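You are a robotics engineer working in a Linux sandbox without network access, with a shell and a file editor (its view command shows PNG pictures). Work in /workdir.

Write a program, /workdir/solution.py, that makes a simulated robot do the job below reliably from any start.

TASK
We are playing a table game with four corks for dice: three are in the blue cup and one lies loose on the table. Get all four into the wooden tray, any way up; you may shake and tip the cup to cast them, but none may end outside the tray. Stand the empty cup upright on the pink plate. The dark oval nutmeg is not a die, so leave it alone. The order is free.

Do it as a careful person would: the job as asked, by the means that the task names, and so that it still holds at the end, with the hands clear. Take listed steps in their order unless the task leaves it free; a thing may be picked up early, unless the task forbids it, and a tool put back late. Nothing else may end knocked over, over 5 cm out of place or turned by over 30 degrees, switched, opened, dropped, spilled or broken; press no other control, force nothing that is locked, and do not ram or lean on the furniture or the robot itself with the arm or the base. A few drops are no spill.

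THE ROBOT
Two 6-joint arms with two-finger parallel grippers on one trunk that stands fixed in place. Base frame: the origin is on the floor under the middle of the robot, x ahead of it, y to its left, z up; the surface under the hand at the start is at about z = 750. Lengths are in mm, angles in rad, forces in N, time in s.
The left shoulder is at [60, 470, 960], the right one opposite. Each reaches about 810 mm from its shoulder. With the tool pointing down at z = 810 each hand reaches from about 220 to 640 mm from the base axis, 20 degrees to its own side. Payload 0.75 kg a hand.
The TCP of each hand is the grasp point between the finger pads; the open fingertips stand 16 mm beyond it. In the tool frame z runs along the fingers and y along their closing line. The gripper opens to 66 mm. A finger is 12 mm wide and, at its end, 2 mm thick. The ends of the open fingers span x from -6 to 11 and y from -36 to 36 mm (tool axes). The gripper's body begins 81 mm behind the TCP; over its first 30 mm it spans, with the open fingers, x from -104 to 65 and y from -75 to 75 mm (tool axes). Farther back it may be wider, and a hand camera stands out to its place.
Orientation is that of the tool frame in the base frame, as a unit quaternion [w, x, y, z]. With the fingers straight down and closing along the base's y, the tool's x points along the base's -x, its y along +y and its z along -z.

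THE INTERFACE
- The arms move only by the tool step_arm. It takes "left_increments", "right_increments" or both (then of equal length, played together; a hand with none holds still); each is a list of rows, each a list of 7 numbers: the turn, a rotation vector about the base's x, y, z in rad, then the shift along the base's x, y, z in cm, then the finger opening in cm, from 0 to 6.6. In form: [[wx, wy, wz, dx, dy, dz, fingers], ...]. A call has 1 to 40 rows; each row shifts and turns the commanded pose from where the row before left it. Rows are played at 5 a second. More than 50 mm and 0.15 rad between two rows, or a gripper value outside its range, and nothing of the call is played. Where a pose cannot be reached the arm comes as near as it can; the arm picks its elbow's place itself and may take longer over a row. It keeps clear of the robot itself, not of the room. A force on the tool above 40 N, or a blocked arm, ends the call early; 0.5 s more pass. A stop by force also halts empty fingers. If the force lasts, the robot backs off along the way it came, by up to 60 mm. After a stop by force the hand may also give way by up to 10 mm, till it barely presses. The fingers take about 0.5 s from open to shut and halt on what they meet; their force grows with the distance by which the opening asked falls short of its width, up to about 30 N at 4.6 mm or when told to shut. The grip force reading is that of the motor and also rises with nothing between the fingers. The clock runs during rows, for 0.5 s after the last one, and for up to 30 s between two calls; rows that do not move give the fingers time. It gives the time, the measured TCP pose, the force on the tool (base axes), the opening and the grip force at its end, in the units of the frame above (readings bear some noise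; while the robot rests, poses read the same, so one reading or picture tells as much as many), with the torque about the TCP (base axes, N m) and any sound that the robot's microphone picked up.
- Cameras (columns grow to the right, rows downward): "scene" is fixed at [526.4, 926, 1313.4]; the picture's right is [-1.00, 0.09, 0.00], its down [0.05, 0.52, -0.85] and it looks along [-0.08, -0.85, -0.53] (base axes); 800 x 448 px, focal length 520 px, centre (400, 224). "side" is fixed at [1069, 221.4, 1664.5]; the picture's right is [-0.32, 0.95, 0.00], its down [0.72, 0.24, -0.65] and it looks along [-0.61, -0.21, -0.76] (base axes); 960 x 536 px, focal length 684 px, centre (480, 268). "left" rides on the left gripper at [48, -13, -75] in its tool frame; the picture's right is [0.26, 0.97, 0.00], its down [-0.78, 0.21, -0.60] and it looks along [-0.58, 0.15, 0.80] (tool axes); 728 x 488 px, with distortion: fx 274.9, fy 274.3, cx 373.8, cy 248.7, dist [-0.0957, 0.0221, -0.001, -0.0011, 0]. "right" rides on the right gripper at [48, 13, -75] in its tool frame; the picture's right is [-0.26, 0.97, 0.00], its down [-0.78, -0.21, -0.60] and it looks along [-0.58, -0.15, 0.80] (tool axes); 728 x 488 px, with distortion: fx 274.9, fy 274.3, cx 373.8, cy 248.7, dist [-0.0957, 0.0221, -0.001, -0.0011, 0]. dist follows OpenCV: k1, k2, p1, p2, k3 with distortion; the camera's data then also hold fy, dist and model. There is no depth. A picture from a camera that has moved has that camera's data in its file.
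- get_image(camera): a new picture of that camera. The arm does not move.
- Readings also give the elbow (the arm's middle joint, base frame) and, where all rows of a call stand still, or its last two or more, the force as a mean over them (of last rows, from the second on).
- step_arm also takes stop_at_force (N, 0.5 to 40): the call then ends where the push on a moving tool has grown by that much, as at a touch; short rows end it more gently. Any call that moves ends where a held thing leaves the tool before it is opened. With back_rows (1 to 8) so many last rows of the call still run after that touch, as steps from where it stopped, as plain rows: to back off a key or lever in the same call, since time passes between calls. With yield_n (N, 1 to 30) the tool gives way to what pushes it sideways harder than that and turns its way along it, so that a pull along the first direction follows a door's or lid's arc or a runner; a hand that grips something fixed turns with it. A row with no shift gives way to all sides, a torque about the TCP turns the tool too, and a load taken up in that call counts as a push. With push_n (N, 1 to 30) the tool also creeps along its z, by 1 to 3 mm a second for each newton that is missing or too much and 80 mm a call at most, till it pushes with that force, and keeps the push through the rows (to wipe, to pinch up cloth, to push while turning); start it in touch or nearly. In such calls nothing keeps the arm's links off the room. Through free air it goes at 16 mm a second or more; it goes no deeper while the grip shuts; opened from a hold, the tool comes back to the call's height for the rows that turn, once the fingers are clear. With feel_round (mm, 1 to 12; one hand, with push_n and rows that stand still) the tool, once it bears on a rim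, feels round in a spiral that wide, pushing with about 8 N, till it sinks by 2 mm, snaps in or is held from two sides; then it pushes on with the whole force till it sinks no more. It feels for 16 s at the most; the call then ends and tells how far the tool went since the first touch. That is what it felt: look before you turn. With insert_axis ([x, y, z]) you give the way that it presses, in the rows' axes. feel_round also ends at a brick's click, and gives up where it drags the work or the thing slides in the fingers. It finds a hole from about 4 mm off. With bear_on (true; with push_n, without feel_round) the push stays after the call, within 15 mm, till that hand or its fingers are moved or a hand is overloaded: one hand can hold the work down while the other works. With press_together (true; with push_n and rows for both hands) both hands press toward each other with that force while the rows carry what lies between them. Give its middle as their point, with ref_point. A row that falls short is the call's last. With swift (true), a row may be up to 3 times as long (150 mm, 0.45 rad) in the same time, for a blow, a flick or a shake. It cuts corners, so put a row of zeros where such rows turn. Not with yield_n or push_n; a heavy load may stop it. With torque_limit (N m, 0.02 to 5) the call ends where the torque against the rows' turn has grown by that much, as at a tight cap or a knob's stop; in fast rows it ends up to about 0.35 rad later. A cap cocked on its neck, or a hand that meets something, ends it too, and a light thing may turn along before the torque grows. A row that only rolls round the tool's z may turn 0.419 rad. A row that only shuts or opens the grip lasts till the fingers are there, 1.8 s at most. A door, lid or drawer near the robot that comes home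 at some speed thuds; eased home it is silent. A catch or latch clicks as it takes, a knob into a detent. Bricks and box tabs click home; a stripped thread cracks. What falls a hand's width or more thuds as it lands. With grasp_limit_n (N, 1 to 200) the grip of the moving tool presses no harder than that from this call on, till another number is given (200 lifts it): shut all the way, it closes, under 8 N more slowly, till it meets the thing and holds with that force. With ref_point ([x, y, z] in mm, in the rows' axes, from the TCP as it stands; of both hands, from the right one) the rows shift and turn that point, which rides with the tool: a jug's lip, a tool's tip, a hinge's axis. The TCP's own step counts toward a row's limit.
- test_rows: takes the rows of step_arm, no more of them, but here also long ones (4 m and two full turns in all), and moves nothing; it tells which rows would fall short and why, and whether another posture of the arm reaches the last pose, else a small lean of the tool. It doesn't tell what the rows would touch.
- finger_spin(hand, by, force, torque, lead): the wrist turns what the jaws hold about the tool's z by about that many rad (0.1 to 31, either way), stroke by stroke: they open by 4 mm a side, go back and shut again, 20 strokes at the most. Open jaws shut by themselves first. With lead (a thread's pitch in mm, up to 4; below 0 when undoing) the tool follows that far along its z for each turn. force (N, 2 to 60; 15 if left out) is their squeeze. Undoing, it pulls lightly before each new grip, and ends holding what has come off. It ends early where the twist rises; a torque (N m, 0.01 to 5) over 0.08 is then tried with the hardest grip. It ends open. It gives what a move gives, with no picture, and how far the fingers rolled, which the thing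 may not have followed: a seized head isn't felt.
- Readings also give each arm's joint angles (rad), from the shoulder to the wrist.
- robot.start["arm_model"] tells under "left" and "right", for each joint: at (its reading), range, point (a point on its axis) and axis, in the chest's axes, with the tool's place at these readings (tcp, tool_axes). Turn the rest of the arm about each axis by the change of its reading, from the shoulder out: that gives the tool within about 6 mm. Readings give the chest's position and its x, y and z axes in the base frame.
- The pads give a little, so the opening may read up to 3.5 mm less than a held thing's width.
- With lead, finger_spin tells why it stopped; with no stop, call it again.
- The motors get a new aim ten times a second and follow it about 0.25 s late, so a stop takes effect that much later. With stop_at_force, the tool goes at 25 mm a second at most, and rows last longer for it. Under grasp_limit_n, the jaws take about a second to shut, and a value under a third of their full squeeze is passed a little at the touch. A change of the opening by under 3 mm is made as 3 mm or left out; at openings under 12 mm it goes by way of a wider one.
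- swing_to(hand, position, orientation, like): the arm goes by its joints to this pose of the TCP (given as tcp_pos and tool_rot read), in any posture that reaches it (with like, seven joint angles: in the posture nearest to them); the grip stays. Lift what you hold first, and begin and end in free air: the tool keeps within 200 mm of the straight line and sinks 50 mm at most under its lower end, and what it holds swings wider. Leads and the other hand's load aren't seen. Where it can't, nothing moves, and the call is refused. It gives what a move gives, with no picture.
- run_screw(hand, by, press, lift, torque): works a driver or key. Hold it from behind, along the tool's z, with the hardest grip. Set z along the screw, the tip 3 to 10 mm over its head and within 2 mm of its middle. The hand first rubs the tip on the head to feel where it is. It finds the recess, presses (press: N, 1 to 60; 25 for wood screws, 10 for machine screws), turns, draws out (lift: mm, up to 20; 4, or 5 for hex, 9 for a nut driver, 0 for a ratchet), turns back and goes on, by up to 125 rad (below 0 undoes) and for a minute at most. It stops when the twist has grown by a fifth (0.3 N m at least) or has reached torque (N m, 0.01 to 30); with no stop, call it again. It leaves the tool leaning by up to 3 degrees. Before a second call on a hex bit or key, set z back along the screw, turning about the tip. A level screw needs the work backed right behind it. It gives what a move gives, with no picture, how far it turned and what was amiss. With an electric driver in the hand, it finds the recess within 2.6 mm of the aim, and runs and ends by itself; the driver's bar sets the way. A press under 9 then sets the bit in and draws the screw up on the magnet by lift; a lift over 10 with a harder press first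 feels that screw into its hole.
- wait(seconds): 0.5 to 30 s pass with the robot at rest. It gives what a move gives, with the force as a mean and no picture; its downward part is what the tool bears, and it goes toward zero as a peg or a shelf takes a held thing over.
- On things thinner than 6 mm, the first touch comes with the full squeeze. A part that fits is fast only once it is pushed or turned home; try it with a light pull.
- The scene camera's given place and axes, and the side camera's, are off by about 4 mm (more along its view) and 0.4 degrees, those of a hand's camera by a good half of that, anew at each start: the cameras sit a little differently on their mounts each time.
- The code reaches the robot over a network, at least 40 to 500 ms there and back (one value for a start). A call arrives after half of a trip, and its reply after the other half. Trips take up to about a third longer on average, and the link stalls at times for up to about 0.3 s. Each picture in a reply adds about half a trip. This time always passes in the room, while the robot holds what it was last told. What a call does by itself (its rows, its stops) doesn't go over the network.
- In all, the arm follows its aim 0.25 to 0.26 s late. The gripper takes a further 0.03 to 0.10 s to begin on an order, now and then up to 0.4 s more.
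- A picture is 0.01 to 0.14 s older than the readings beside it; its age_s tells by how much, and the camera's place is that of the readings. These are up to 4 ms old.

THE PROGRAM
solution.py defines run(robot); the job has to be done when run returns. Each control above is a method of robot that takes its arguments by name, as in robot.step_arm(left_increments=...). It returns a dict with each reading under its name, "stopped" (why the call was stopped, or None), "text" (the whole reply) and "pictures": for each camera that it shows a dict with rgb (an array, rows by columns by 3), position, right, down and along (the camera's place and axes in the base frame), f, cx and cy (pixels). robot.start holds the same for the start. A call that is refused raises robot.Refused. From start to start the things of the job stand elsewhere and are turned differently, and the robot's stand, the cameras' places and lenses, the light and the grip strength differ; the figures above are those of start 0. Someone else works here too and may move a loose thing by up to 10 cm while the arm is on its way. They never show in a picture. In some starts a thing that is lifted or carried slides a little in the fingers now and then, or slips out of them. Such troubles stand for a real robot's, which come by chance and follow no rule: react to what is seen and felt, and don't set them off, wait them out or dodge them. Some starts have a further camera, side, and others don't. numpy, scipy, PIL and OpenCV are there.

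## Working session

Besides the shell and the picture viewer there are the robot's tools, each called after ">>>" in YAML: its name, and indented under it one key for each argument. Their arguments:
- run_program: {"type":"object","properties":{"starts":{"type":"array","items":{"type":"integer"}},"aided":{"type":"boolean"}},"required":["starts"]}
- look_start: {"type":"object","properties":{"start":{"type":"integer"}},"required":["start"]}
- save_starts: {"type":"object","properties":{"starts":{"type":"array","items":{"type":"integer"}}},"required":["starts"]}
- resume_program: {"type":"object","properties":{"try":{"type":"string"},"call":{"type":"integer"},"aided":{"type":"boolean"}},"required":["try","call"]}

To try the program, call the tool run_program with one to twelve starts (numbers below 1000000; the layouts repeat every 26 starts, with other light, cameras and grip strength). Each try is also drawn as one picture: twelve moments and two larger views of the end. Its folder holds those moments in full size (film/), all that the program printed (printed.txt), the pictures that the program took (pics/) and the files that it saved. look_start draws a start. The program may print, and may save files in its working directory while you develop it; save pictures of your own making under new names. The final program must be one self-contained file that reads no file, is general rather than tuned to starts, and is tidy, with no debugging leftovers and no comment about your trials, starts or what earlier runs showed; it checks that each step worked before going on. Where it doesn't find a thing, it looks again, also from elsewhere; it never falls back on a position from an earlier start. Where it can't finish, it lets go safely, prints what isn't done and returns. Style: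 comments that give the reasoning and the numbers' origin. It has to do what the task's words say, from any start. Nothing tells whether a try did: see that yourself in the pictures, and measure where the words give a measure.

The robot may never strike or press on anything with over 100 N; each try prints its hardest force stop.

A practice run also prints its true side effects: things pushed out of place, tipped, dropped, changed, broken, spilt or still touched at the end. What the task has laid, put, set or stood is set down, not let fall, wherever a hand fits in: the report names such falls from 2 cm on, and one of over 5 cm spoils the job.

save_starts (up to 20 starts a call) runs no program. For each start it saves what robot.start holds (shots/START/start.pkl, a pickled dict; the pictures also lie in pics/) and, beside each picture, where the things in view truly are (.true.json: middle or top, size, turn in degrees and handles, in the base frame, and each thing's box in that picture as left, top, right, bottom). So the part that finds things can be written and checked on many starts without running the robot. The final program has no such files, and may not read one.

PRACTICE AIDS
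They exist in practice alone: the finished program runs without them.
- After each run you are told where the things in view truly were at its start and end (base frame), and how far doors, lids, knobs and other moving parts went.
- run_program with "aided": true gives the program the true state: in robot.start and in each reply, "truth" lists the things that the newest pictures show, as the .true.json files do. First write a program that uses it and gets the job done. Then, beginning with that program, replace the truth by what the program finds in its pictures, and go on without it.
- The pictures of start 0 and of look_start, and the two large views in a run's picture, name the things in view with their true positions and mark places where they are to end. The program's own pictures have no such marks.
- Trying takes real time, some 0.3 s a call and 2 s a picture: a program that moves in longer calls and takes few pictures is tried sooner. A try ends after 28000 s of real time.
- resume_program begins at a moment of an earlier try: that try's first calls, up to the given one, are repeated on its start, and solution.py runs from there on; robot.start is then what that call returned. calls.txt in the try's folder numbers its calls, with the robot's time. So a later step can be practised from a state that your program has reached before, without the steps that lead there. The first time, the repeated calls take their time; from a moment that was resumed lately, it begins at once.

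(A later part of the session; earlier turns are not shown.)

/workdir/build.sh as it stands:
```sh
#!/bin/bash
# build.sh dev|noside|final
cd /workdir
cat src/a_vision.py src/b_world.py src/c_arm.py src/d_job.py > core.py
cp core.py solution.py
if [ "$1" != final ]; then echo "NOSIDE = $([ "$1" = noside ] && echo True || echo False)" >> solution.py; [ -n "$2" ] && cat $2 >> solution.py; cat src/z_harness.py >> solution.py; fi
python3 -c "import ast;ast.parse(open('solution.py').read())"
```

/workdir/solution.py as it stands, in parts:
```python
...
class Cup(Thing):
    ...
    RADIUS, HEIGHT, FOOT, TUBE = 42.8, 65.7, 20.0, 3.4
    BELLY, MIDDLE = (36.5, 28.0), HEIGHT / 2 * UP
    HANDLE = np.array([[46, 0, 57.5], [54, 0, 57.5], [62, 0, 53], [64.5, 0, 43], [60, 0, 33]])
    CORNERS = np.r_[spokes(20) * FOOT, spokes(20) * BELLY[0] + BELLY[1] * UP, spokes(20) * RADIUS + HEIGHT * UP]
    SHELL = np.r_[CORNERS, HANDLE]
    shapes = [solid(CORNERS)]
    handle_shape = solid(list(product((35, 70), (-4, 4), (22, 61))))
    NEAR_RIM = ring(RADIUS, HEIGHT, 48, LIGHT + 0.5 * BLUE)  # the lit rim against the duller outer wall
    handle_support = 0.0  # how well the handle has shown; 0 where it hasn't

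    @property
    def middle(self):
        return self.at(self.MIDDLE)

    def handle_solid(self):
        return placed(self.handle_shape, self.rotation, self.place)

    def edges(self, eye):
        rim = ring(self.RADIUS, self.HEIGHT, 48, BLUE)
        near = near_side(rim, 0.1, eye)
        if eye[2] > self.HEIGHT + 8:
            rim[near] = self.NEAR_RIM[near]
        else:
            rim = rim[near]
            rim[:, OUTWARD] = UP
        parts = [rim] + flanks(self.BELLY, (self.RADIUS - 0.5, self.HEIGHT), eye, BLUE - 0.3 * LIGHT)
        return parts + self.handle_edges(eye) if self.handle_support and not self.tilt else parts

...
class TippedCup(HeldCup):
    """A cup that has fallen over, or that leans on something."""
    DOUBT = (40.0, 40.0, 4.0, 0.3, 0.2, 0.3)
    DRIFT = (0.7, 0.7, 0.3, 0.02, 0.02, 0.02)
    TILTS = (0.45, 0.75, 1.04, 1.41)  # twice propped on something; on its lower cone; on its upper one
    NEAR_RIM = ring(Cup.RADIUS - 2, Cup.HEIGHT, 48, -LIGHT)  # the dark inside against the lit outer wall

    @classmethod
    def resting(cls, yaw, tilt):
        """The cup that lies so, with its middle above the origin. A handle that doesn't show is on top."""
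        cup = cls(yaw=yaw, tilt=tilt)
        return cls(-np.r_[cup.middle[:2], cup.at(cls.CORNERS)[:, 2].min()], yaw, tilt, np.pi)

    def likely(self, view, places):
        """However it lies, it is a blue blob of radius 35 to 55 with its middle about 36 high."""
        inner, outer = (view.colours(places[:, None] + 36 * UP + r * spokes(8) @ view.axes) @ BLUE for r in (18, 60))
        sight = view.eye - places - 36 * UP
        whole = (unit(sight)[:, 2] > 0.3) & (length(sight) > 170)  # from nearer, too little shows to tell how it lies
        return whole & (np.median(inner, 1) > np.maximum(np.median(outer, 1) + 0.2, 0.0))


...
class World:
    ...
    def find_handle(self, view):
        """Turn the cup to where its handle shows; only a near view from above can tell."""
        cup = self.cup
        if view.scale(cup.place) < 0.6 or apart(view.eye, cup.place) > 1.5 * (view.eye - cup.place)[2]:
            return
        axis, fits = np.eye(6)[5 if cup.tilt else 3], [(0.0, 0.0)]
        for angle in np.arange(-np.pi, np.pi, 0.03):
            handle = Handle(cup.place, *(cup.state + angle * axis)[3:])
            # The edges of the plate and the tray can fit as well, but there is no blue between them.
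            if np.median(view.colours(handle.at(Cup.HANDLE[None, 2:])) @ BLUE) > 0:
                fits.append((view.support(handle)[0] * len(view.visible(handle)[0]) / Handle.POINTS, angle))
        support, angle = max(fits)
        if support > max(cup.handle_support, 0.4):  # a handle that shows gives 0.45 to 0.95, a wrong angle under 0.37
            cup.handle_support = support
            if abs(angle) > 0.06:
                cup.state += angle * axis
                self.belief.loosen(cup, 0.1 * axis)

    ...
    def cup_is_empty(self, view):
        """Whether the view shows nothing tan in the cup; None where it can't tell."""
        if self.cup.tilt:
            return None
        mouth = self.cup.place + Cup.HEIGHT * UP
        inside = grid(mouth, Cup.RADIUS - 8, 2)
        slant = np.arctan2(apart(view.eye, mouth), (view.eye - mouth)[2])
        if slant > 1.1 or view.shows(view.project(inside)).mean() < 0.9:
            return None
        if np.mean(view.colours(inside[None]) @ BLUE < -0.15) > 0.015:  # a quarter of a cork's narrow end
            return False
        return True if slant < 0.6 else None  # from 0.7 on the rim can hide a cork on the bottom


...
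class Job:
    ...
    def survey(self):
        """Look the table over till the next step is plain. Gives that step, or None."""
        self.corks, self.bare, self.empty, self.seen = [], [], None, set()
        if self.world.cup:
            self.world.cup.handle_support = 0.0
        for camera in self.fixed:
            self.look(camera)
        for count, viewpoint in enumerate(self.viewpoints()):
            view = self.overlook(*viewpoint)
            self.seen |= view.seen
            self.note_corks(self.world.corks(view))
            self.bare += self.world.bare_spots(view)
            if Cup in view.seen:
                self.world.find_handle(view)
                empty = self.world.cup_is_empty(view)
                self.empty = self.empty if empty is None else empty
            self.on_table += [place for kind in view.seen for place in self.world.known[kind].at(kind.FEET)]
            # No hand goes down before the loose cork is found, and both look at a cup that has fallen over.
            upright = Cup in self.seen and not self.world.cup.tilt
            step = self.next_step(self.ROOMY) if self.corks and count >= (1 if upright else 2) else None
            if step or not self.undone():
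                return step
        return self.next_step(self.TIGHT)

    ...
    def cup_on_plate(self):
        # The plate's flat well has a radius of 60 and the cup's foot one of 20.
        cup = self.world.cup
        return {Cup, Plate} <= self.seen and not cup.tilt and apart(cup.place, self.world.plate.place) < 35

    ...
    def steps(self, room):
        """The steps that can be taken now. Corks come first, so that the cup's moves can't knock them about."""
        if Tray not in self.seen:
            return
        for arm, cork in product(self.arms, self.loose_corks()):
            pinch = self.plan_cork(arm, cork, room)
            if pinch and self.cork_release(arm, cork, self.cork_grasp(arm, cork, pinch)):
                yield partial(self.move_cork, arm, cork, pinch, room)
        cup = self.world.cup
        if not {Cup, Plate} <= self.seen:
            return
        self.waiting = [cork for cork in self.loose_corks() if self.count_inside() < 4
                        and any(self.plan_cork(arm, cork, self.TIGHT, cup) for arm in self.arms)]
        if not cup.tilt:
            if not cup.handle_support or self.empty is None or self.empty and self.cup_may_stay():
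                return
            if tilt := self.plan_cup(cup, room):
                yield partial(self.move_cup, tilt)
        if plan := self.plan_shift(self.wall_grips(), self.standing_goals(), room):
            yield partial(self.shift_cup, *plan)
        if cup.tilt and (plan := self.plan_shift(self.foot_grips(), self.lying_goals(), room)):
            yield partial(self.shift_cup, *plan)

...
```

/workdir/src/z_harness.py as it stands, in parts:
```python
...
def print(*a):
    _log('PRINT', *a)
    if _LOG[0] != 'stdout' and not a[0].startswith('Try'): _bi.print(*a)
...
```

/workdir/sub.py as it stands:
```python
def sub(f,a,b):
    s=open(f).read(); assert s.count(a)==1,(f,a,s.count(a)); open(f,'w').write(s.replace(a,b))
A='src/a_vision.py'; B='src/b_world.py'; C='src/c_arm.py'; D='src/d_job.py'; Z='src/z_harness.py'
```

```bash
cd /workdir && cat > /tmp/e.py <<'EOF'
from sub import *
sub(A,'''    handle_support = 0.0  # how well''','''    tipped = False
    handle_support = 0.0  # how well''')
sub(A,"if self.handle_support and not self.tilt else","if self.handle_support and not self.tipped else")
sub(A,'''  # the dark inside against the lit outer wall
''','''  # the dark inside against the lit outer wall
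    tipped = True
''')
sub(B,"[5 if cup.tilt else 3]","[5 if cup.tipped else 3]")
sub(B,"        if self.cup.tilt:\n","        if self.cup.tipped:\n")
sub(D,"not self.world.cup.tilt","not self.world.cup.tipped")
sub(D,"and not cup.tilt and","and not cup.tipped and")
sub(D,"        if not cup.tilt:\n","        if not cup.tipped:\n")
sub(D,"        if cup.tilt and (plan","        if cup.tipped and (plan")
EOF
PYTHONPATH=. python3 /tmp/e.py && ./build.sh final && python3 -c "import solution" && grep -n "\(if\|not\|and\|or\) [a-z_.]*\.\(tilt\|roll\|spin\|skew\)\b" solution.py; awk 'length>120{print FNR": "length}' solution.py; md5sum solution.py
```

```text
760:            doubtful = model is TippedCup and (share < 0.7 or support < 0.6 or thing.tilt < 0.2)
1612:        if start.place[2] < self.CARRY - 60 and not start.roll:
7a3e3c304da90f0efe30714a9095e212  solution.py
```

>>> run_program:
  starts: [76,77,78,79,80,81,82,83,84,85,86,87]

```text
start 76: the program ran to its end; ended at 130 s after 84 calls; force stops 0; side effects: none; picture: runs/034_start76/film.png
truly, at the start (base frame, mm): cork middle [327.0, -32.0, 764.0], turned 157.0 degrees; serving tray top [750.0, 216.0, 759.0], turned 38.0 degrees; cork middle [474.0, 35.0, 824.0], turned 45.0 degrees; cork middle [474.0, 35.0, 796.0], turned 45.0 degrees; teacup middle [464.0, 45.0, 783.0], turned 135.0 degrees; side plate middle [568.0, -108.0, 758.0], turned 145.0 degrees; nutmeg middle [462.0, -317.0, 758.0], turned 45.0 degrees
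truly, at the end (base frame, mm): 
Done.

start 77: the program ran to its end; ended at 128 s after 90 calls; force stops 0; side effects: none; picture: runs/034_start77/film.png
truly, at the start (base frame, mm): cork middle [334.0, -7.0, 764.0], turned -113.0 degrees; serving tray top [668.0, 182.0, 759.0], turned 47.0 degrees; cork middle [403.0, 35.0, 824.0], turned 45.0 degrees; cork middle [403.0, 35.0, 796.0], turned 45.0 degrees; cork middle [403.0, 35.0, 768.0], turned 45.0 degrees; teacup middle [394.0, 45.0, 783.0], turned 135.0 degrees; side plate middle [436.0, -163.0, 758.0], turned -119.0 degrees; nutmeg middle [391.0, -317.0, 758.0], turned 45.0 degrees
truly, at the end (base frame, mm): cork middle [522.0, 122.0, 773.0], turned -150.0 degrees; serving tray top [668.0, 182.0, 759.0], turned 47.0 degrees; cork middle [680.0, 189.0, 769.0], turned -2.0 degrees; cork middle [681.0, 162.0, 773.0], turned 140.0 degrees; cork middle [612.0, 192.0, 769.0], turned 138.0 degrees; teacup middle [428.0, -151.0, 790.0], turned 121.0 degrees; side plate middle [436.0, -163.0, 758.0], turned -119.0 degrees; nutmeg middle [391.0, -317.0, 758.0], turned 45.0 degrees
Done.

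start 78: the program ran to its end; ended at 136 s after 90 calls; force stops 0; side effects: none; picture: runs/034_start78/film.png
truly, at the start (base frame, mm): cork middle [332.0, -24.0, 764.0], turned -30.0 degrees; serving tray top [673.0, 198.0, 759.0], turned 46.0 degrees; cork middle [403.0, 35.0, 824.0], turned 45.0 degrees; cork middle [403.0, 35.0, 796.0], turned 45.0 degrees; cork middle [403.0, 35.0, 768.0], turned 45.0 degrees; teacup middle [394.0, 45.0, 783.0], turned 135.0 degrees; side plate middle [459.0, -138.0, 758.0], turned -32.0 degrees; nutmeg middle [391.0, -317.0, 758.0], turned 45.0 degrees; wooden tray middle [673.0, 198.0, 781.0], turned 46.0 degrees
truly, at the end (base frame, mm): cork middle [526.0, 153.0, 773.0], turned -64.0 degrees; serving tray top [673.0, 198.0, 759.0], turned 46.0 degrees; cork middle [685.0, 207.0, 769.0], turned 14.0 degrees; cork middle [683.0, 157.0, 773.0], turned 84.0 degrees; cork middle [665.0, 186.0, 769.0], turned -134.0 degrees; teacup middle [452.0, -126.0, 790.0], turned 123.0 degrees; side plate middle [459.0, -138.0, 758.0], turned -32.0 degrees; nutmeg middle [391.0, -317.0, 758.0], turned 45.0 degrees
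Done.

start 79: the program ran to its end; ended at 130 s after 89 calls; force stops 0; side effects: none; picture: runs/034_start79/film.png
truly, at the start (base frame, mm): cork middle [345.0, -37.0, 764.0], turned -175.0 degrees; serving tray top [709.0, 175.0, 759.0], turned -128.0 degrees; cork middle [438.0, 0.0, 824.0], turned 45.0 degrees; cork middle [438.0, 0.0, 796.0], turned 45.0 degrees; cork middle [438.0, 0.0, 768.0], turned 45.0 degrees; teacup middle [429.0, 9.0, 783.0], turned 135.0 degrees; side plate middle [494.0, -161.0, 758.0], turned -47.0 degrees; nutmeg middle [427.0, -352.0, 758.0], turned 45.0 degrees; wooden tray middle [709.0, 175.0, 781.0], turned -128.0 degrees
truly, at the end (base frame, mm): cork middle [558.0, 117.0, 773.0], turned -179.0 degrees; serving tray top [709.0, 175.0, 759.0], turned -128.0 degrees; cork middle [702.0, 182.0, 769.0], turned -2.0 degrees; cork middle [727.0, 157.0, 769.0], turned 120.0 degrees; cork middle [666.0, 180.0, 769.0], turned -115.0 degrees; teacup middle [486.0, -148.0, 790.0], turned 124.0 degrees; side plate middle [494.0, -161.0, 758.0], turned -47.0 degrees; nutmeg middle [427.0, -352.0, 758.0], turned 45.0 degrees
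Done.

start 80: the program ran to its end; ended at 138 s after 84 calls; force stops 0; side effects: none; picture: runs/034_start80/film.png
truly, at the start (base frame, mm): cork middle [334.0, -4.0, 764.0], turned -31.0 degrees; serving tray top [733.0, 235.0, 759.0], turned -137.0 degrees; cork middle [474.0, 35.0, 824.0], turned 45.0 degrees; cork middle [474.0, 35.0, 796.0], turned 45.0 degrees; cork middle [474.0, 35.0, 768.0], turned 45.0 degrees; teacup middle [464.0, 45.0, 783.0], turned 135.0 degrees; side plate middle [578.0, -98.0, 758.0], turned -137.0 degrees; nutmeg middle [462.0, -317.0, 758.0], turned 45.0 degrees; wooden tray middle [733.0, 235.0, 781.0], turned -137.0 degrees
truly, at the end (base frame, mm): cork middle [583.0, 204.0, 773.0], turned 1.0 degrees; serving tray top [733.0, 235.0, 759.0], turned -137.0 degrees; cork middle [748.0, 251.0, 769.0], turned 154.0 degrees; cork middle [718.0, 240.0, 773.0], turned -177.0 degrees; cork middle [716.0, 212.0, 769.0], turned 175.0 degrees; teacup middle [569.0, -86.0, 790.0], turned 140.0 degrees; side plate middle [578.0, -98.0, 758.0], turned -137.0 degrees; nutmeg middle [462.0, -317.0, 758.0], turned 45.0 degrees
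Done.

start 81: the program ran to its end; ended at 134 s after 90 calls; force stops 0; side effects: none; picture: runs/034_start81/film.png
truly, at the start (base frame, mm): cork middle [303.0, -76.0, 764.0], turned -56.0 degrees; serving tray top [730.0, 250.0, 759.0], turned 57.0 degrees; cork middle [474.0, 35.0, 824.0], turned 45.0 degrees; cork middle [474.0, 35.0, 796.0], turned 45.0 degrees; cork middle [474.0, 35.0, 768.0], turned 45.0 degrees; teacup middle [464.0, 45.0, 783.0], turned 135.0 degrees; side plate middle [467.0, -166.0, 758.0], turned 41.0 degrees; nutmeg middle [462.0, -317.0, 758.0], turned 45.0 degrees
truly, at the end (base frame, mm): cork middle [595.0, 162.0, 773.0], turned -21.0 degrees; serving tray top [730.0, 250.0, 759.0], turned 57.0 degrees; cork middle [734.0, 259.0, 769.0], turned 2.0 degrees; cork middle [754.0, 230.0, 769.0], turned 120.0 degrees; cork middle [628.0, 235.0, 769.0], turned -7.0 degrees; teacup middle [458.0, -153.0, 790.0], turned 123.0 degrees; side plate middle [467.0, -166.0, 758.0], turned 41.0 degrees; nutmeg middle [462.0, -317.0, 758.0], turned 45.0 degrees
Done.

start 82: the program ran to its end; ended at 273 s after 160 calls; force stops 0; side effects: none; picture: runs/034_start82/film.png
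truly, at the start (base frame, mm): cork middle [329.0, -79.0, 764.0], turned 157.0 degrees; serving tray top [682.0, 130.0, 759.0], turned -140.0 degrees; cork middle [403.0, -35.0, 824.0], turned 45.0 degrees; cork middle [403.0, -35.0, 796.0], turned 45.0 degrees; cork middle [403.0, -35.0, 768.0], turned 45.0 degrees; teacup middle [394.0, -26.0, 783.0], turned 135.0 degrees; side plate middle [478.0, -178.0, 758.0], turned 147.0 degrees; nutmeg middle [391.0, -388.0, 758.0], turned 45.0 degrees; wooden tray middle [682.0, 130.0, 781.0], turned -140.0 degrees
truly, at the end (base frame, mm): cork middle [533.0, 86.0, 773.0], turned 120.0 degrees; serving tray top [682.0, 130.0, 759.0], turned -140.0 degrees; cork middle [674.0, 133.0, 769.0], turned 30.0 degrees; cork middle [667.0, 94.0, 773.0], turned 120.0 degrees; cork middle [664.0, 97.0, 797.0], turned 173.0 degrees; teacup middle [471.0, -167.0, 790.0], turned 123.0 degrees; side plate middle [478.0, -178.0, 758.0], turned 147.0 degrees; nutmeg middle [391.0, -388.0, 758.0], turned 45.0 degrees
Not done: only 3 of the 4 corks are seen in the tray

start 83: the program ran to its end; ended at 134 s after 84 calls; force stops 0; side effects: none; picture: runs/034_start83/film.png
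truly, at the start (base frame, mm): cork middle [300.0, -85.0, 764.0], turned -150.0 degrees; serving tray top [701.0, 289.0, 759.0], turned -139.0 degrees; cork middle [403.0, 35.0, 824.0], turned 45.0 degrees; cork middle [403.0, 35.0, 796.0], turned 45.0 degrees; cork middle [403.0, 35.0, 768.0], turned 45.0 degrees; teacup middle [394.0, 45.0, 783.0], turned 135.0 degrees; side plate middle [455.0, -149.0, 758.0], turned -45.0 degrees; nutmeg middle [391.0, -317.0, 758.0], turned 45.0 degrees
truly, at the end (base frame, mm): cork middle [550.0, 262.0, 773.0], turned -106.0 degrees; serving tray top [701.0, 289.0, 759.0], turned -139.0 degrees; cork middle [705.0, 301.0, 769.0], turned 26.0 degrees; cork middle [703.0, 274.0, 773.0], turned 166.0 degrees; cork middle [691.0, 251.0, 769.0], turned 152.0 degrees; teacup middle [448.0, -137.0, 790.0], turned 122.0 degrees; side plate middle [455.0, -149.0, 758.0], turned -45.0 degrees; nutmeg middle [391.0, -317.0, 758.0], turned 45.0 degrees
Done.

start 84: the program ran to its end; ended at 208 s after 126 calls; force stops 0; side effects: none; picture: runs/034_start84/film.png
truly, at the start (base frame, mm): cork middle [312.0, -115.0, 764.0], turned 158.0 degrees; serving tray top [739.0, 248.0, 759.0], turned -130.0 degrees; cork middle [474.0, 35.0, 824.0], turned 45.0 degrees; cork middle [474.0, 35.0, 796.0], turned 45.0 degrees; cork middle [474.0, 35.0, 768.0], turned 45.0 degrees; teacup middle [464.0, 45.0, 783.0], turned 135.0 degrees; side plate middle [537.0, -85.0, 758.0], turned 45.0 degrees; nutmeg middle [462.0, -317.0, 758.0], turned 45.0 degrees
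truly, at the end (base frame, mm): cork middle [588.0, 190.0, 773.0], turned 146.0 degrees; serving tray top [739.0, 248.0, 759.0], turned -130.0 degrees; cork middle [699.0, 270.0, 769.0], turned 160.0 degrees; cork middle [691.0, 242.0, 769.0], turned 42.0 degrees; cork middle [736.0, 234.0, 769.0], turned 59.0 degrees; teacup middle [527.0, -75.0, 790.0], turned 130.0 degrees; side plate middle [537.0, -85.0, 758.0], turned 45.0 degrees; nutmeg middle [462.0, -317.0, 758.0], turned 45.0 degrees
Trying again: the cork is not where it was seen
Done.

start 85: the program ran to its end; ended at 142 s after 85 calls; force stops 0; side effects: none; picture: runs/034_start85/film.png
truly, at the start (base frame, mm): cork middle [247.0, -73.0, 764.0], turned 100.0 degrees; serving tray top [692.0, 184.0, 759.0], turned 59.0 degrees; cork middle [403.0, -35.0, 824.0], turned 45.0 degrees; cork middle [403.0, -35.0, 796.0], turned 45.0 degrees; cork middle [403.0, -35.0, 768.0], turned 45.0 degrees; teacup middle [394.0, -26.0, 783.0], turned 135.0 degrees; side plate middle [459.0, -186.0, 758.0], turned 129.0 degrees; nutmeg middle [391.0, -388.0, 758.0], turned 45.0 degrees; wooden tray middle [692.0, 184.0, 781.0], turned 59.0 degrees
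truly, at the end (base frame, mm): cork middle [542.0, 93.0, 773.0], turned 178.0 degrees; serving tray top [692.0, 184.0, 759.0], turned 59.0 degrees; cork middle [714.0, 215.0, 773.0], turned 71.0 degrees; cork middle [673.0, 189.0, 769.0], turned -138.0 degrees; cork middle [749.0, 165.0, 769.0], turned -33.0 degrees; teacup middle [453.0, -172.0, 790.0], turned 122.0 degrees; side plate middle [459.0, -186.0, 758.0], turned 129.0 degrees; nutmeg middle [391.0, -388.0, 758.0], turned 45.0 degrees
Done.

start 86: the program ran to its end; ended at 164 s after 88 calls; force stops 0; side effects: none; picture: runs/034_start86/film.png
truly, at the start (base frame, mm): cork middle [288.0, -33.0, 764.0], turned 36.0 degrees; serving tray top [698.0, 193.0, 759.0], turned -147.0 degrees; cork middle [438.0, 0.0, 824.0], turned 45.0 degrees; cork middle [438.0, 0.0, 796.0], turned 45.0 degrees; cork middle [438.0, 0.0, 768.0], turned 45.0 degrees; teacup middle [429.0, 9.0, 783.0], turned 135.0 degrees; side plate middle [509.0, -175.0, 758.0], turned -44.0 degrees; nutmeg middle [427.0, -352.0, 758.0], turned 45.0 degrees; wooden tray middle [698.0, 193.0, 781.0], turned -147.0 degrees
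truly, at the end (base frame, mm): cork middle [547.0, 182.0, 773.0], turned 71.0 degrees; serving tray top [698.0, 193.0, 759.0], turned -147.0 degrees; cork middle [687.0, 194.0, 769.0], turned 23.0 degrees; cork middle [697.0, 169.0, 773.0], turned 132.0 degrees; cork middle [619.0, 160.0, 769.0], turned 170.0 degrees; teacup middle [503.0, -166.0, 790.0], turned 124.0 degrees; side plate middle [509.0, -175.0, 758.0], turned -44.0 degrees; nutmeg middle [427.0, -352.0, 758.0], turned 45.0 degrees
Done.

start 87: the program ran to its end; ended at 127 s after 86 calls; force stops 0; side effects: none; picture: runs/034_start87/film.png
truly, at the start (base frame, mm): cork middle [288.0, -9.0, 764.0], turned -35.0 degrees; serving tray top [658.0, 205.0, 759.0], turned 45.0 degrees; cork middle [403.0, 35.0, 824.0], turned 45.0 degrees; cork middle [403.0, 35.0, 796.0], turned 45.0 degrees; cork middle [403.0, 35.0, 768.0], turned 45.0 degrees; teacup middle [394.0, 45.0, 783.0], turned 135.0 degrees; side plate middle [444.0, -132.0, 758.0], turned -139.0 degrees; wooden tray middle [658.0, 205.0, 781.0], turned 45.0 degrees; nutmeg middle [391.0, -317.0, 758.0], turned 45.0 degrees
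truly, at the end (base frame, mm): 
Done.
```

```bash
cd /workdir && md5sum solution.py && wc -l solution.py && ls runs | tail -15 && ls runs/034_start76 runs/034_start76/pics runs/034_start76/film runs/034_start87 runs/034_start87/pics && cat runs/034_start76/printed.txt runs/034_start87/printed.txt runs/034_start82/printed.txt runs/034_start84/printed.txt
```

```text
7a3e3c304da90f0efe30714a9095e212  solution.py
1828 solution.py
032_start74
032_start75
033_start65
034_start76
034_start77
034_start78
034_start79
034_start80
034_start81
034_start82
034_start83
034_start84
034_start85
034_start86
034_start87
runs/034_start76:
calls.txt
film
film.png
pics
printed.txt
solution.py

runs/034_start76/film:
00_0s.png
01_6s.png
02_22s.png
03_32s.png
04_41s.png
05_54s.png
06_69s.png
07_75s.png
08_92s.png
09_100s.png
10_119s.png
11_130s.png

runs/034_start76/pics:
000_left.json
000_left.png
000_right.json
000_right.png
000_scene.json
000_scene.png
000_side.json
000_side.png
001_scene.json
001_scene.png
002_side.json
002_side.png
006_left.json
006_left.png
009_left.json
009_left.png
013_left.json
013_left.png
015_left.json
015_left.png
018_left.json
018_left.png
021_scene.json
021_scene.png
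022_side.json
022_side.png
023_left.json
023_left.png
026_scene.json
026_scene.png
027_side.json
027_side.png
028_left.json
028_left.png
033_scene.json
033_scene.png
034_side.json
034_side.png
037_left.json
037_left.png
040_left.json
040_left.png
044_left.json
044_left.png
046_left.json
046_left.png
049_left.json
049_left.png
053_left.json
053_left.png
056_left.json
056_left.png
057_scene.json
057_scene.png
058_side.json
058_side.png
059_left.json
059_left.png
062_scene.json
062_scene.png
063_side.json
063_side.png
064_left.json
064_left.png
070_left.json
070_left.png
071_scene.json
071_scene.png
072_side.json
072_side.png
073_left.json
073_left.png
075_scene.json
075_scene.png
076_side.json
076_side.png
077_left.json
077_left.png
079_scene.json
079_scene.png
080_side.json
080_side.png
081_left.json
081_left.png
088_scene.json
088_scene.png
089_side.json
089_side.png
092_left.json
092_left.png
095_left.json
095_left.png
099_right.json
099_right.png

runs/034_start87:
calls.txt
film
film.png
pics
printed.txt
solution.py

runs/034_start87/pics:
000_left.json
000_left.png
000_right.json
000_right.png
000_scene.json
000_scene.png
000_side.json
000_side.png
001_scene.json
001_scene.png
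002_side.json
002_side.png
007_left.json
007_left.png
010_left.json
010_left.png
014_left.json
014_left.png
016_left.json
016_left.png
018_left.json
018_left.png
022_scene.json
022_scene.png
023_side.json
023_side.png
024_left.json
024_left.png
026_scene.json
026_scene.png
027_side.json
027_side.png
028_left.json
028_left.png
033_scene.json
033_scene.png
034_side.json
034_side.png
037_left.json
037_left.png
040_left.json
040_left.png
044_left.json
044_left.png
046_left.json
046_left.png
048_left.json
048_left.png
053_left.json
053_left.png
056_left.json
056_left.png
057_scene.json
057_scene.png
058_side.json
058_side.png
059_left.json
059_left.png
062_scene.json
062_scene.png
063_side.json
063_side.png
064_left.json
064_left.png
070_left.json
070_left.png
071_scene.json
071_scene.png
072_side.json
072_side.png
073_left.json
073_left.png
075_scene.json
075_scene.png
076_side.json
076_side.png
077_left.json
077_left.png
079_scene.json
079_scene.png
080_side.json
080_side.png
081_left.json
081_left.png
088_scene.json
088_scene.png
089_side.json
089_side.png
092_left.json
092_left.png
095_left.json
095_left.png
100_right.json
100_right.png
Done.
Done.
Not done: only 3 of the 4 corks are seen in the tray
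Trying again: the cork is not where it was seen
Done.
```

View /workdir/runs/034_start76/film.png

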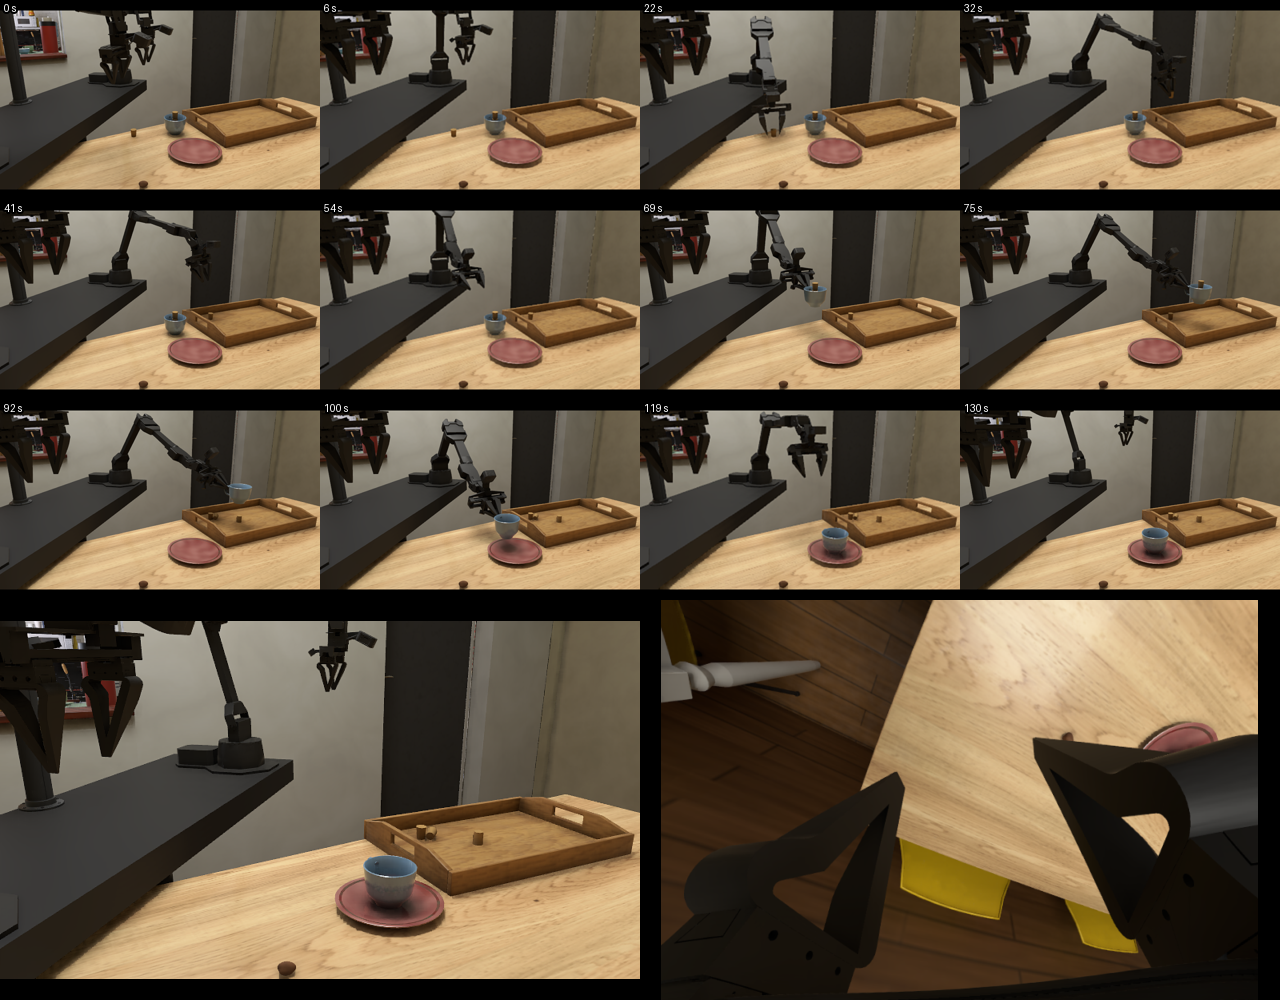

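View /workdir/runs/034_start87/film.png

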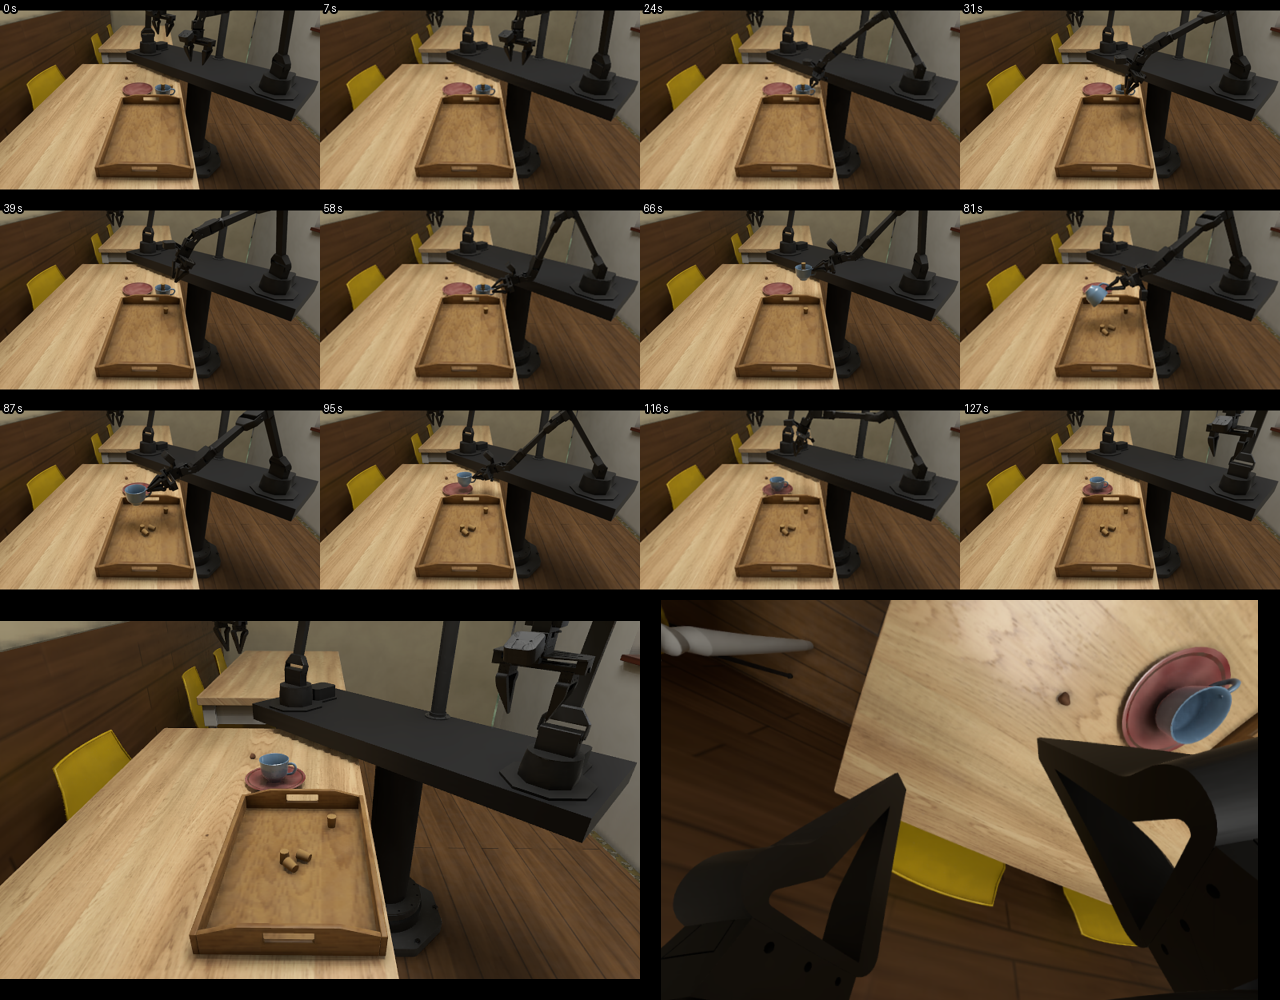

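```bash
cd /workdir && python3 -c "
from PIL import Image
import glob
rows=[]
for s in (76,87,82):
    fs=sorted(glob.glob(f'runs/034_start{s}/pics/*_left.png')+glob.glob(f'runs/034_start{s}/pics/*_right.png'))
    print(s,fs[-4:])
    rows.append([Image.open(f).convert('RGB') for f in fs[-3:]])
W,H=728,488
m=Image.new('RGB',(W*3,H*3))
for r,row in enumerate(rows):
    for c,im in enumerate(row): m.paste(im,(c*W,r*H))
m=m.resize((W*3*4//5,H*3*4//5))
m.save('/tmp/end_mont.png')
"
```

```text
76 ['runs/034_start76/pics/081_left.png', 'runs/034_start76/pics/092_left.png', 'runs/034_start76/pics/095_left.png', 'runs/034_start76/pics/099_right.png']
87 ['runs/034_start87/pics/081_left.png', 'runs/034_start87/pics/092_left.png', 'runs/034_start87/pics/095_left.png', 'runs/034_start87/pics/100_right.png']
82 ['runs/034_start82/pics/180_left.png', 'runs/034_start82/pics/183_left.png', 'runs/034_start82/pics/185_left.png', 'runs/034_start82/pics/187_left.png']
```

View /tmp/end_mont.png

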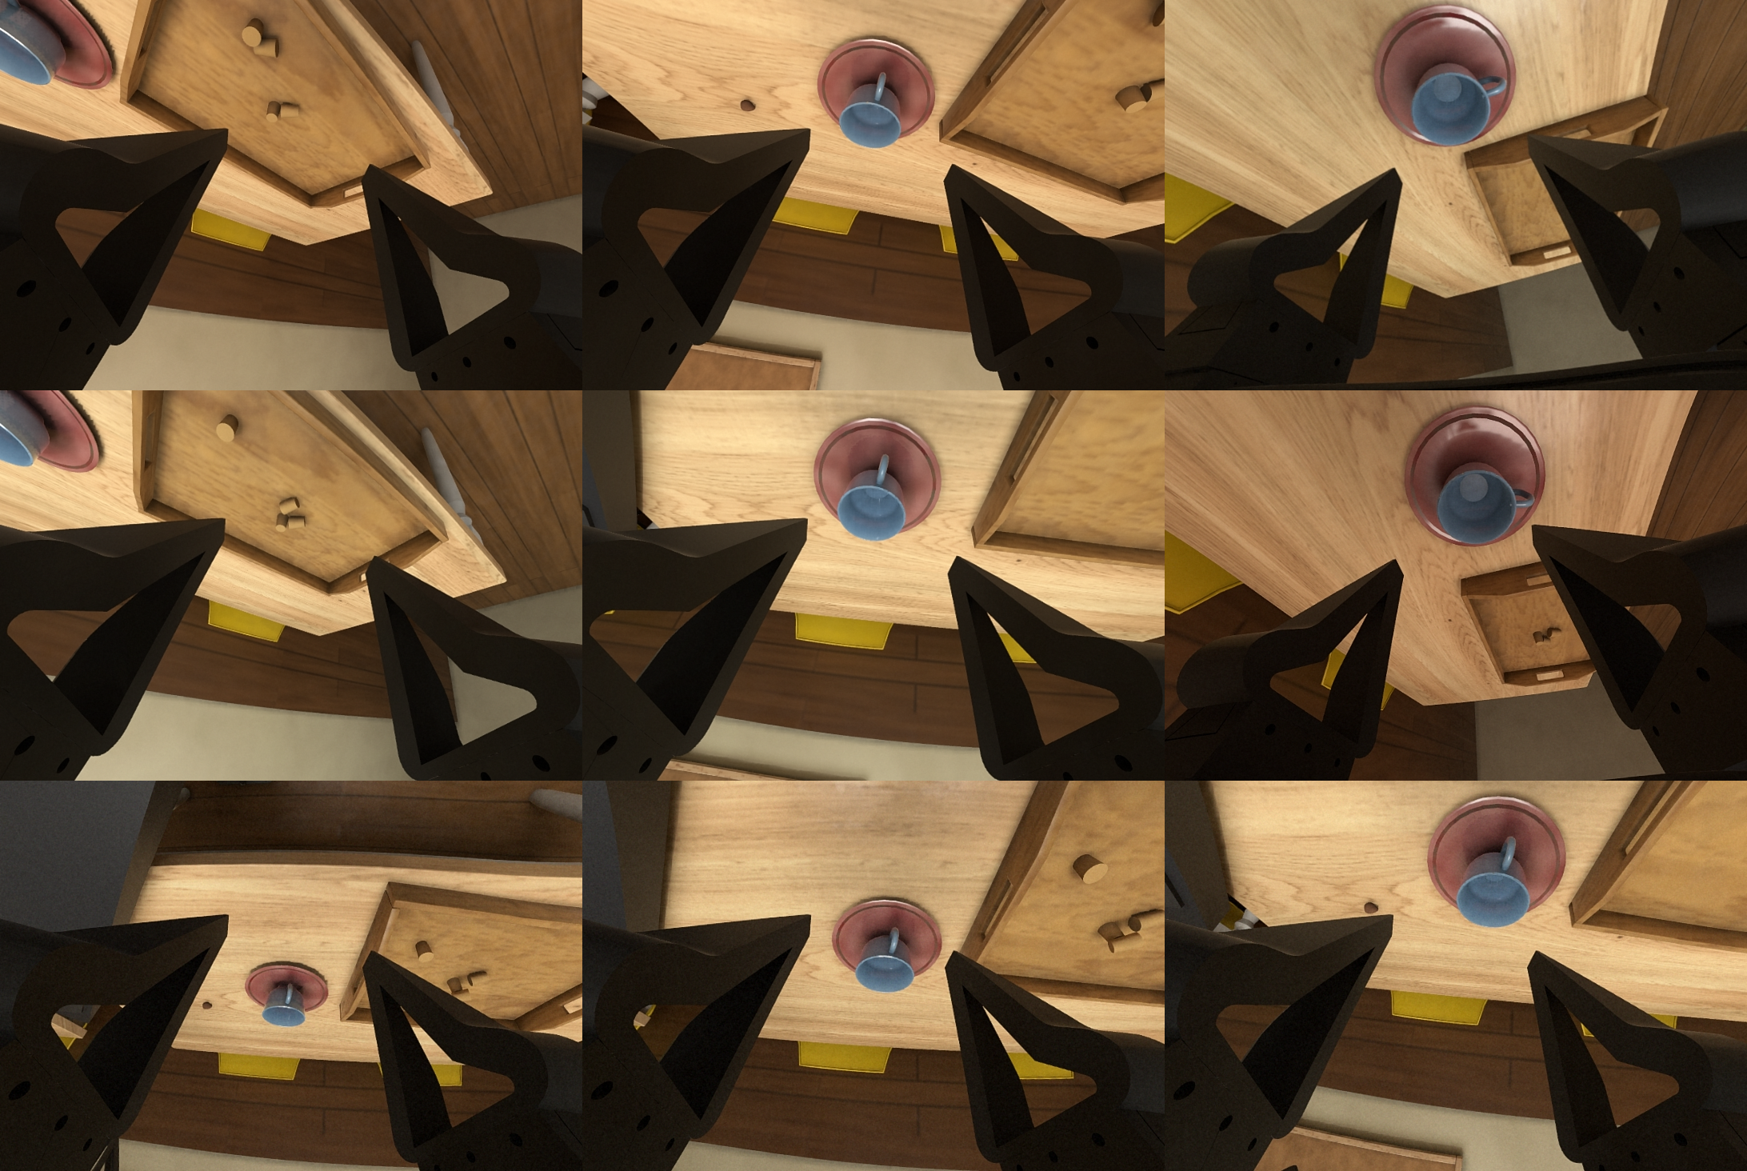

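```bash
cd /workdir && md5sum solution.py runs/034_start84/solution.py && python3 -m py_compile solution.py && echo compiled; grep -nE "open\(|pickle|truth|imwrite|\.save\(|start [0-9]+|TODO|debug" solution.py | head; cut -c1-170 runs/034_start84/calls.txt | head -45; ls runs/034_start84/pics | grep png | head -30
```

```text
7a3e3c304da90f0efe30714a9095e212  solution.py
7a3e3c304da90f0efe30714a9095e212  runs/034_start84/solution.py
compiled
1 0.3 s get_image
2 5.1 s get_image
3 7.6 s swing_to
4 9.4 s swing_to
5 9.8 s get_image
6 13.8 s swing_to
7 14.2 s get_image
8 17.5 s swing_to
9 19.1 s step_arm
10 19.4 s get_image
11 21.9 s step_arm
12 22.1 s get_image
13 25.7 s step_arm
14 26.0 s get_image
15 26.7 s get_image
16 29.0 s swing_to
17 30.4 s step_arm
18 30.7 s get_image
19 34.7 s swing_to
20 35.1 s get_image
21 39.6 s swing_to
22 41.6 s swing_to
23 43.2 s step_arm
24 43.5 s get_image
25 46.0 s step_arm
26 46.4 s get_image
27 48.9 s step_arm
28 49.2 s get_image
29 51.0 s step_arm
30 53.2 s step_arm
31 53.6 s get_image
32 54.2 s get_image
33 54.9 s get_image
34 58.2 s step_arm
35 58.5 s get_image
36 59.2 s get_image
37 59.8 s get_image
38 63.3 s step_arm
39 64.7 s step_arm
40 67.6 s step_arm
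41 67.9 s get_image
42 68.5 s get_image
43 70.9 s swing_to
44 72.7 s swing_to
45 73.0 s get_image
000_left.png
000_right.png
000_scene.png
000_side.png
001_scene.png
002_side.png
006_left.png
009_left.png
013_left.png
015_left.png
018_scene.png
019_side.png
022_left.png
025_left.png
030_right.png
032_right.png
035_right.png
038_scene.png
039_side.png
040_right.png
042_scene.png
043_side.png
044_right.png
049_scene.png
050_side.png
053_left.png
056_left.png
060_left.png
062_left.png
066_left.png
```

View /workdir/runs/034_start84/film.png

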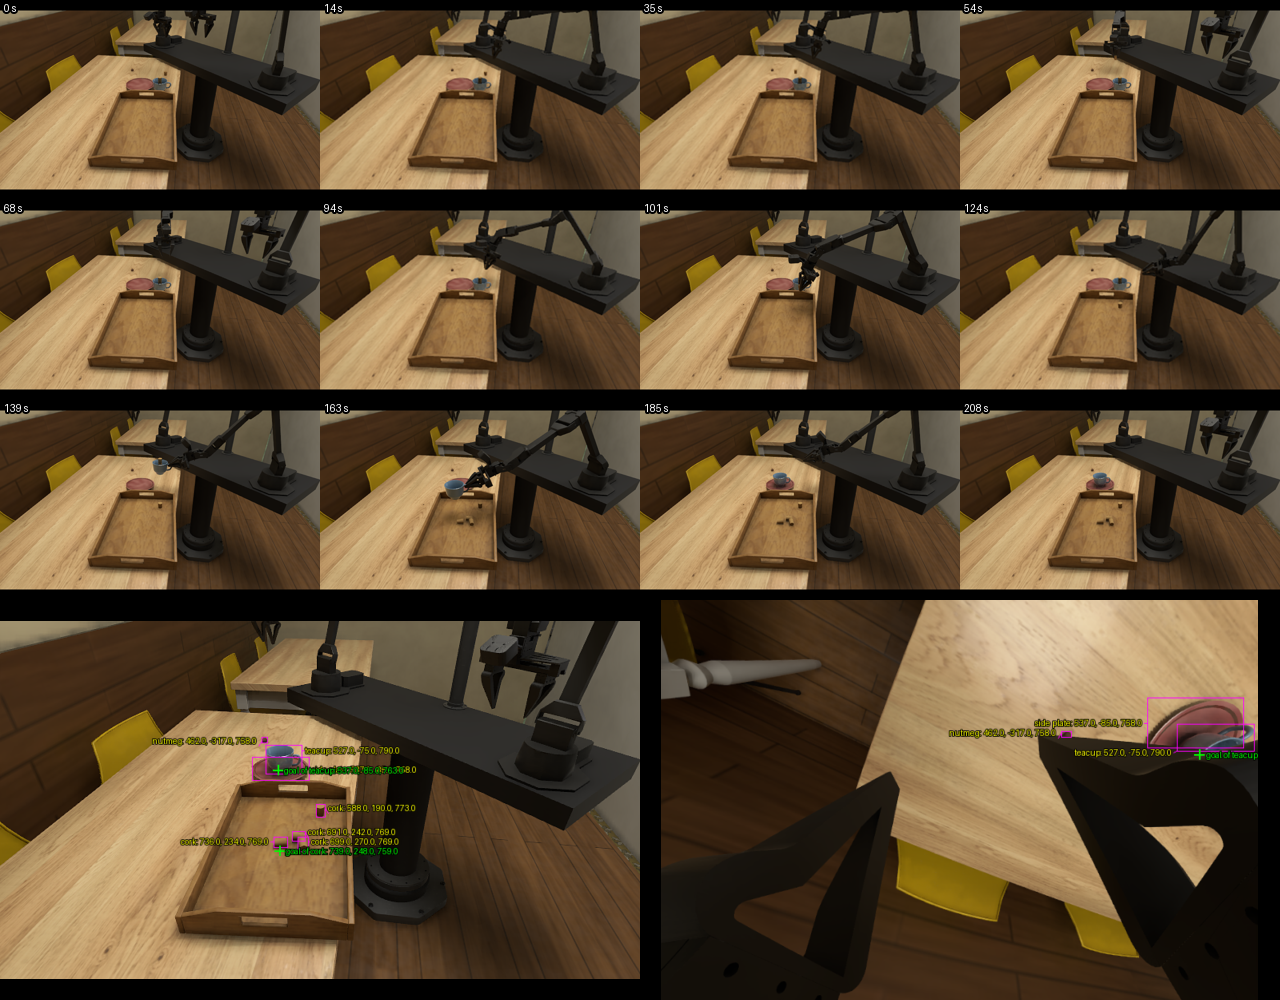

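```bash
cd /workdir && python3 -c "
from PIL import Image, ImageDraw
d='runs/034_start84/pics/'
fs=['009_left','013_left','015_left','025_left','002_side','019_side']
W,H=728,488
m=Image.new('RGB',(W*2,H*3))
for i,f in enumerate(fs):
    im=Image.open(d+f+'.png').convert('RGB'); im.thumbnail((W,H))
    ImageDraw.Draw(im).text((5,5),f,fill=(0,255,0))
    m.paste(im,((i%2)*W,(i//2)*H))
m.save('/tmp/retry84.png')
"
```

```text
(no output)
```

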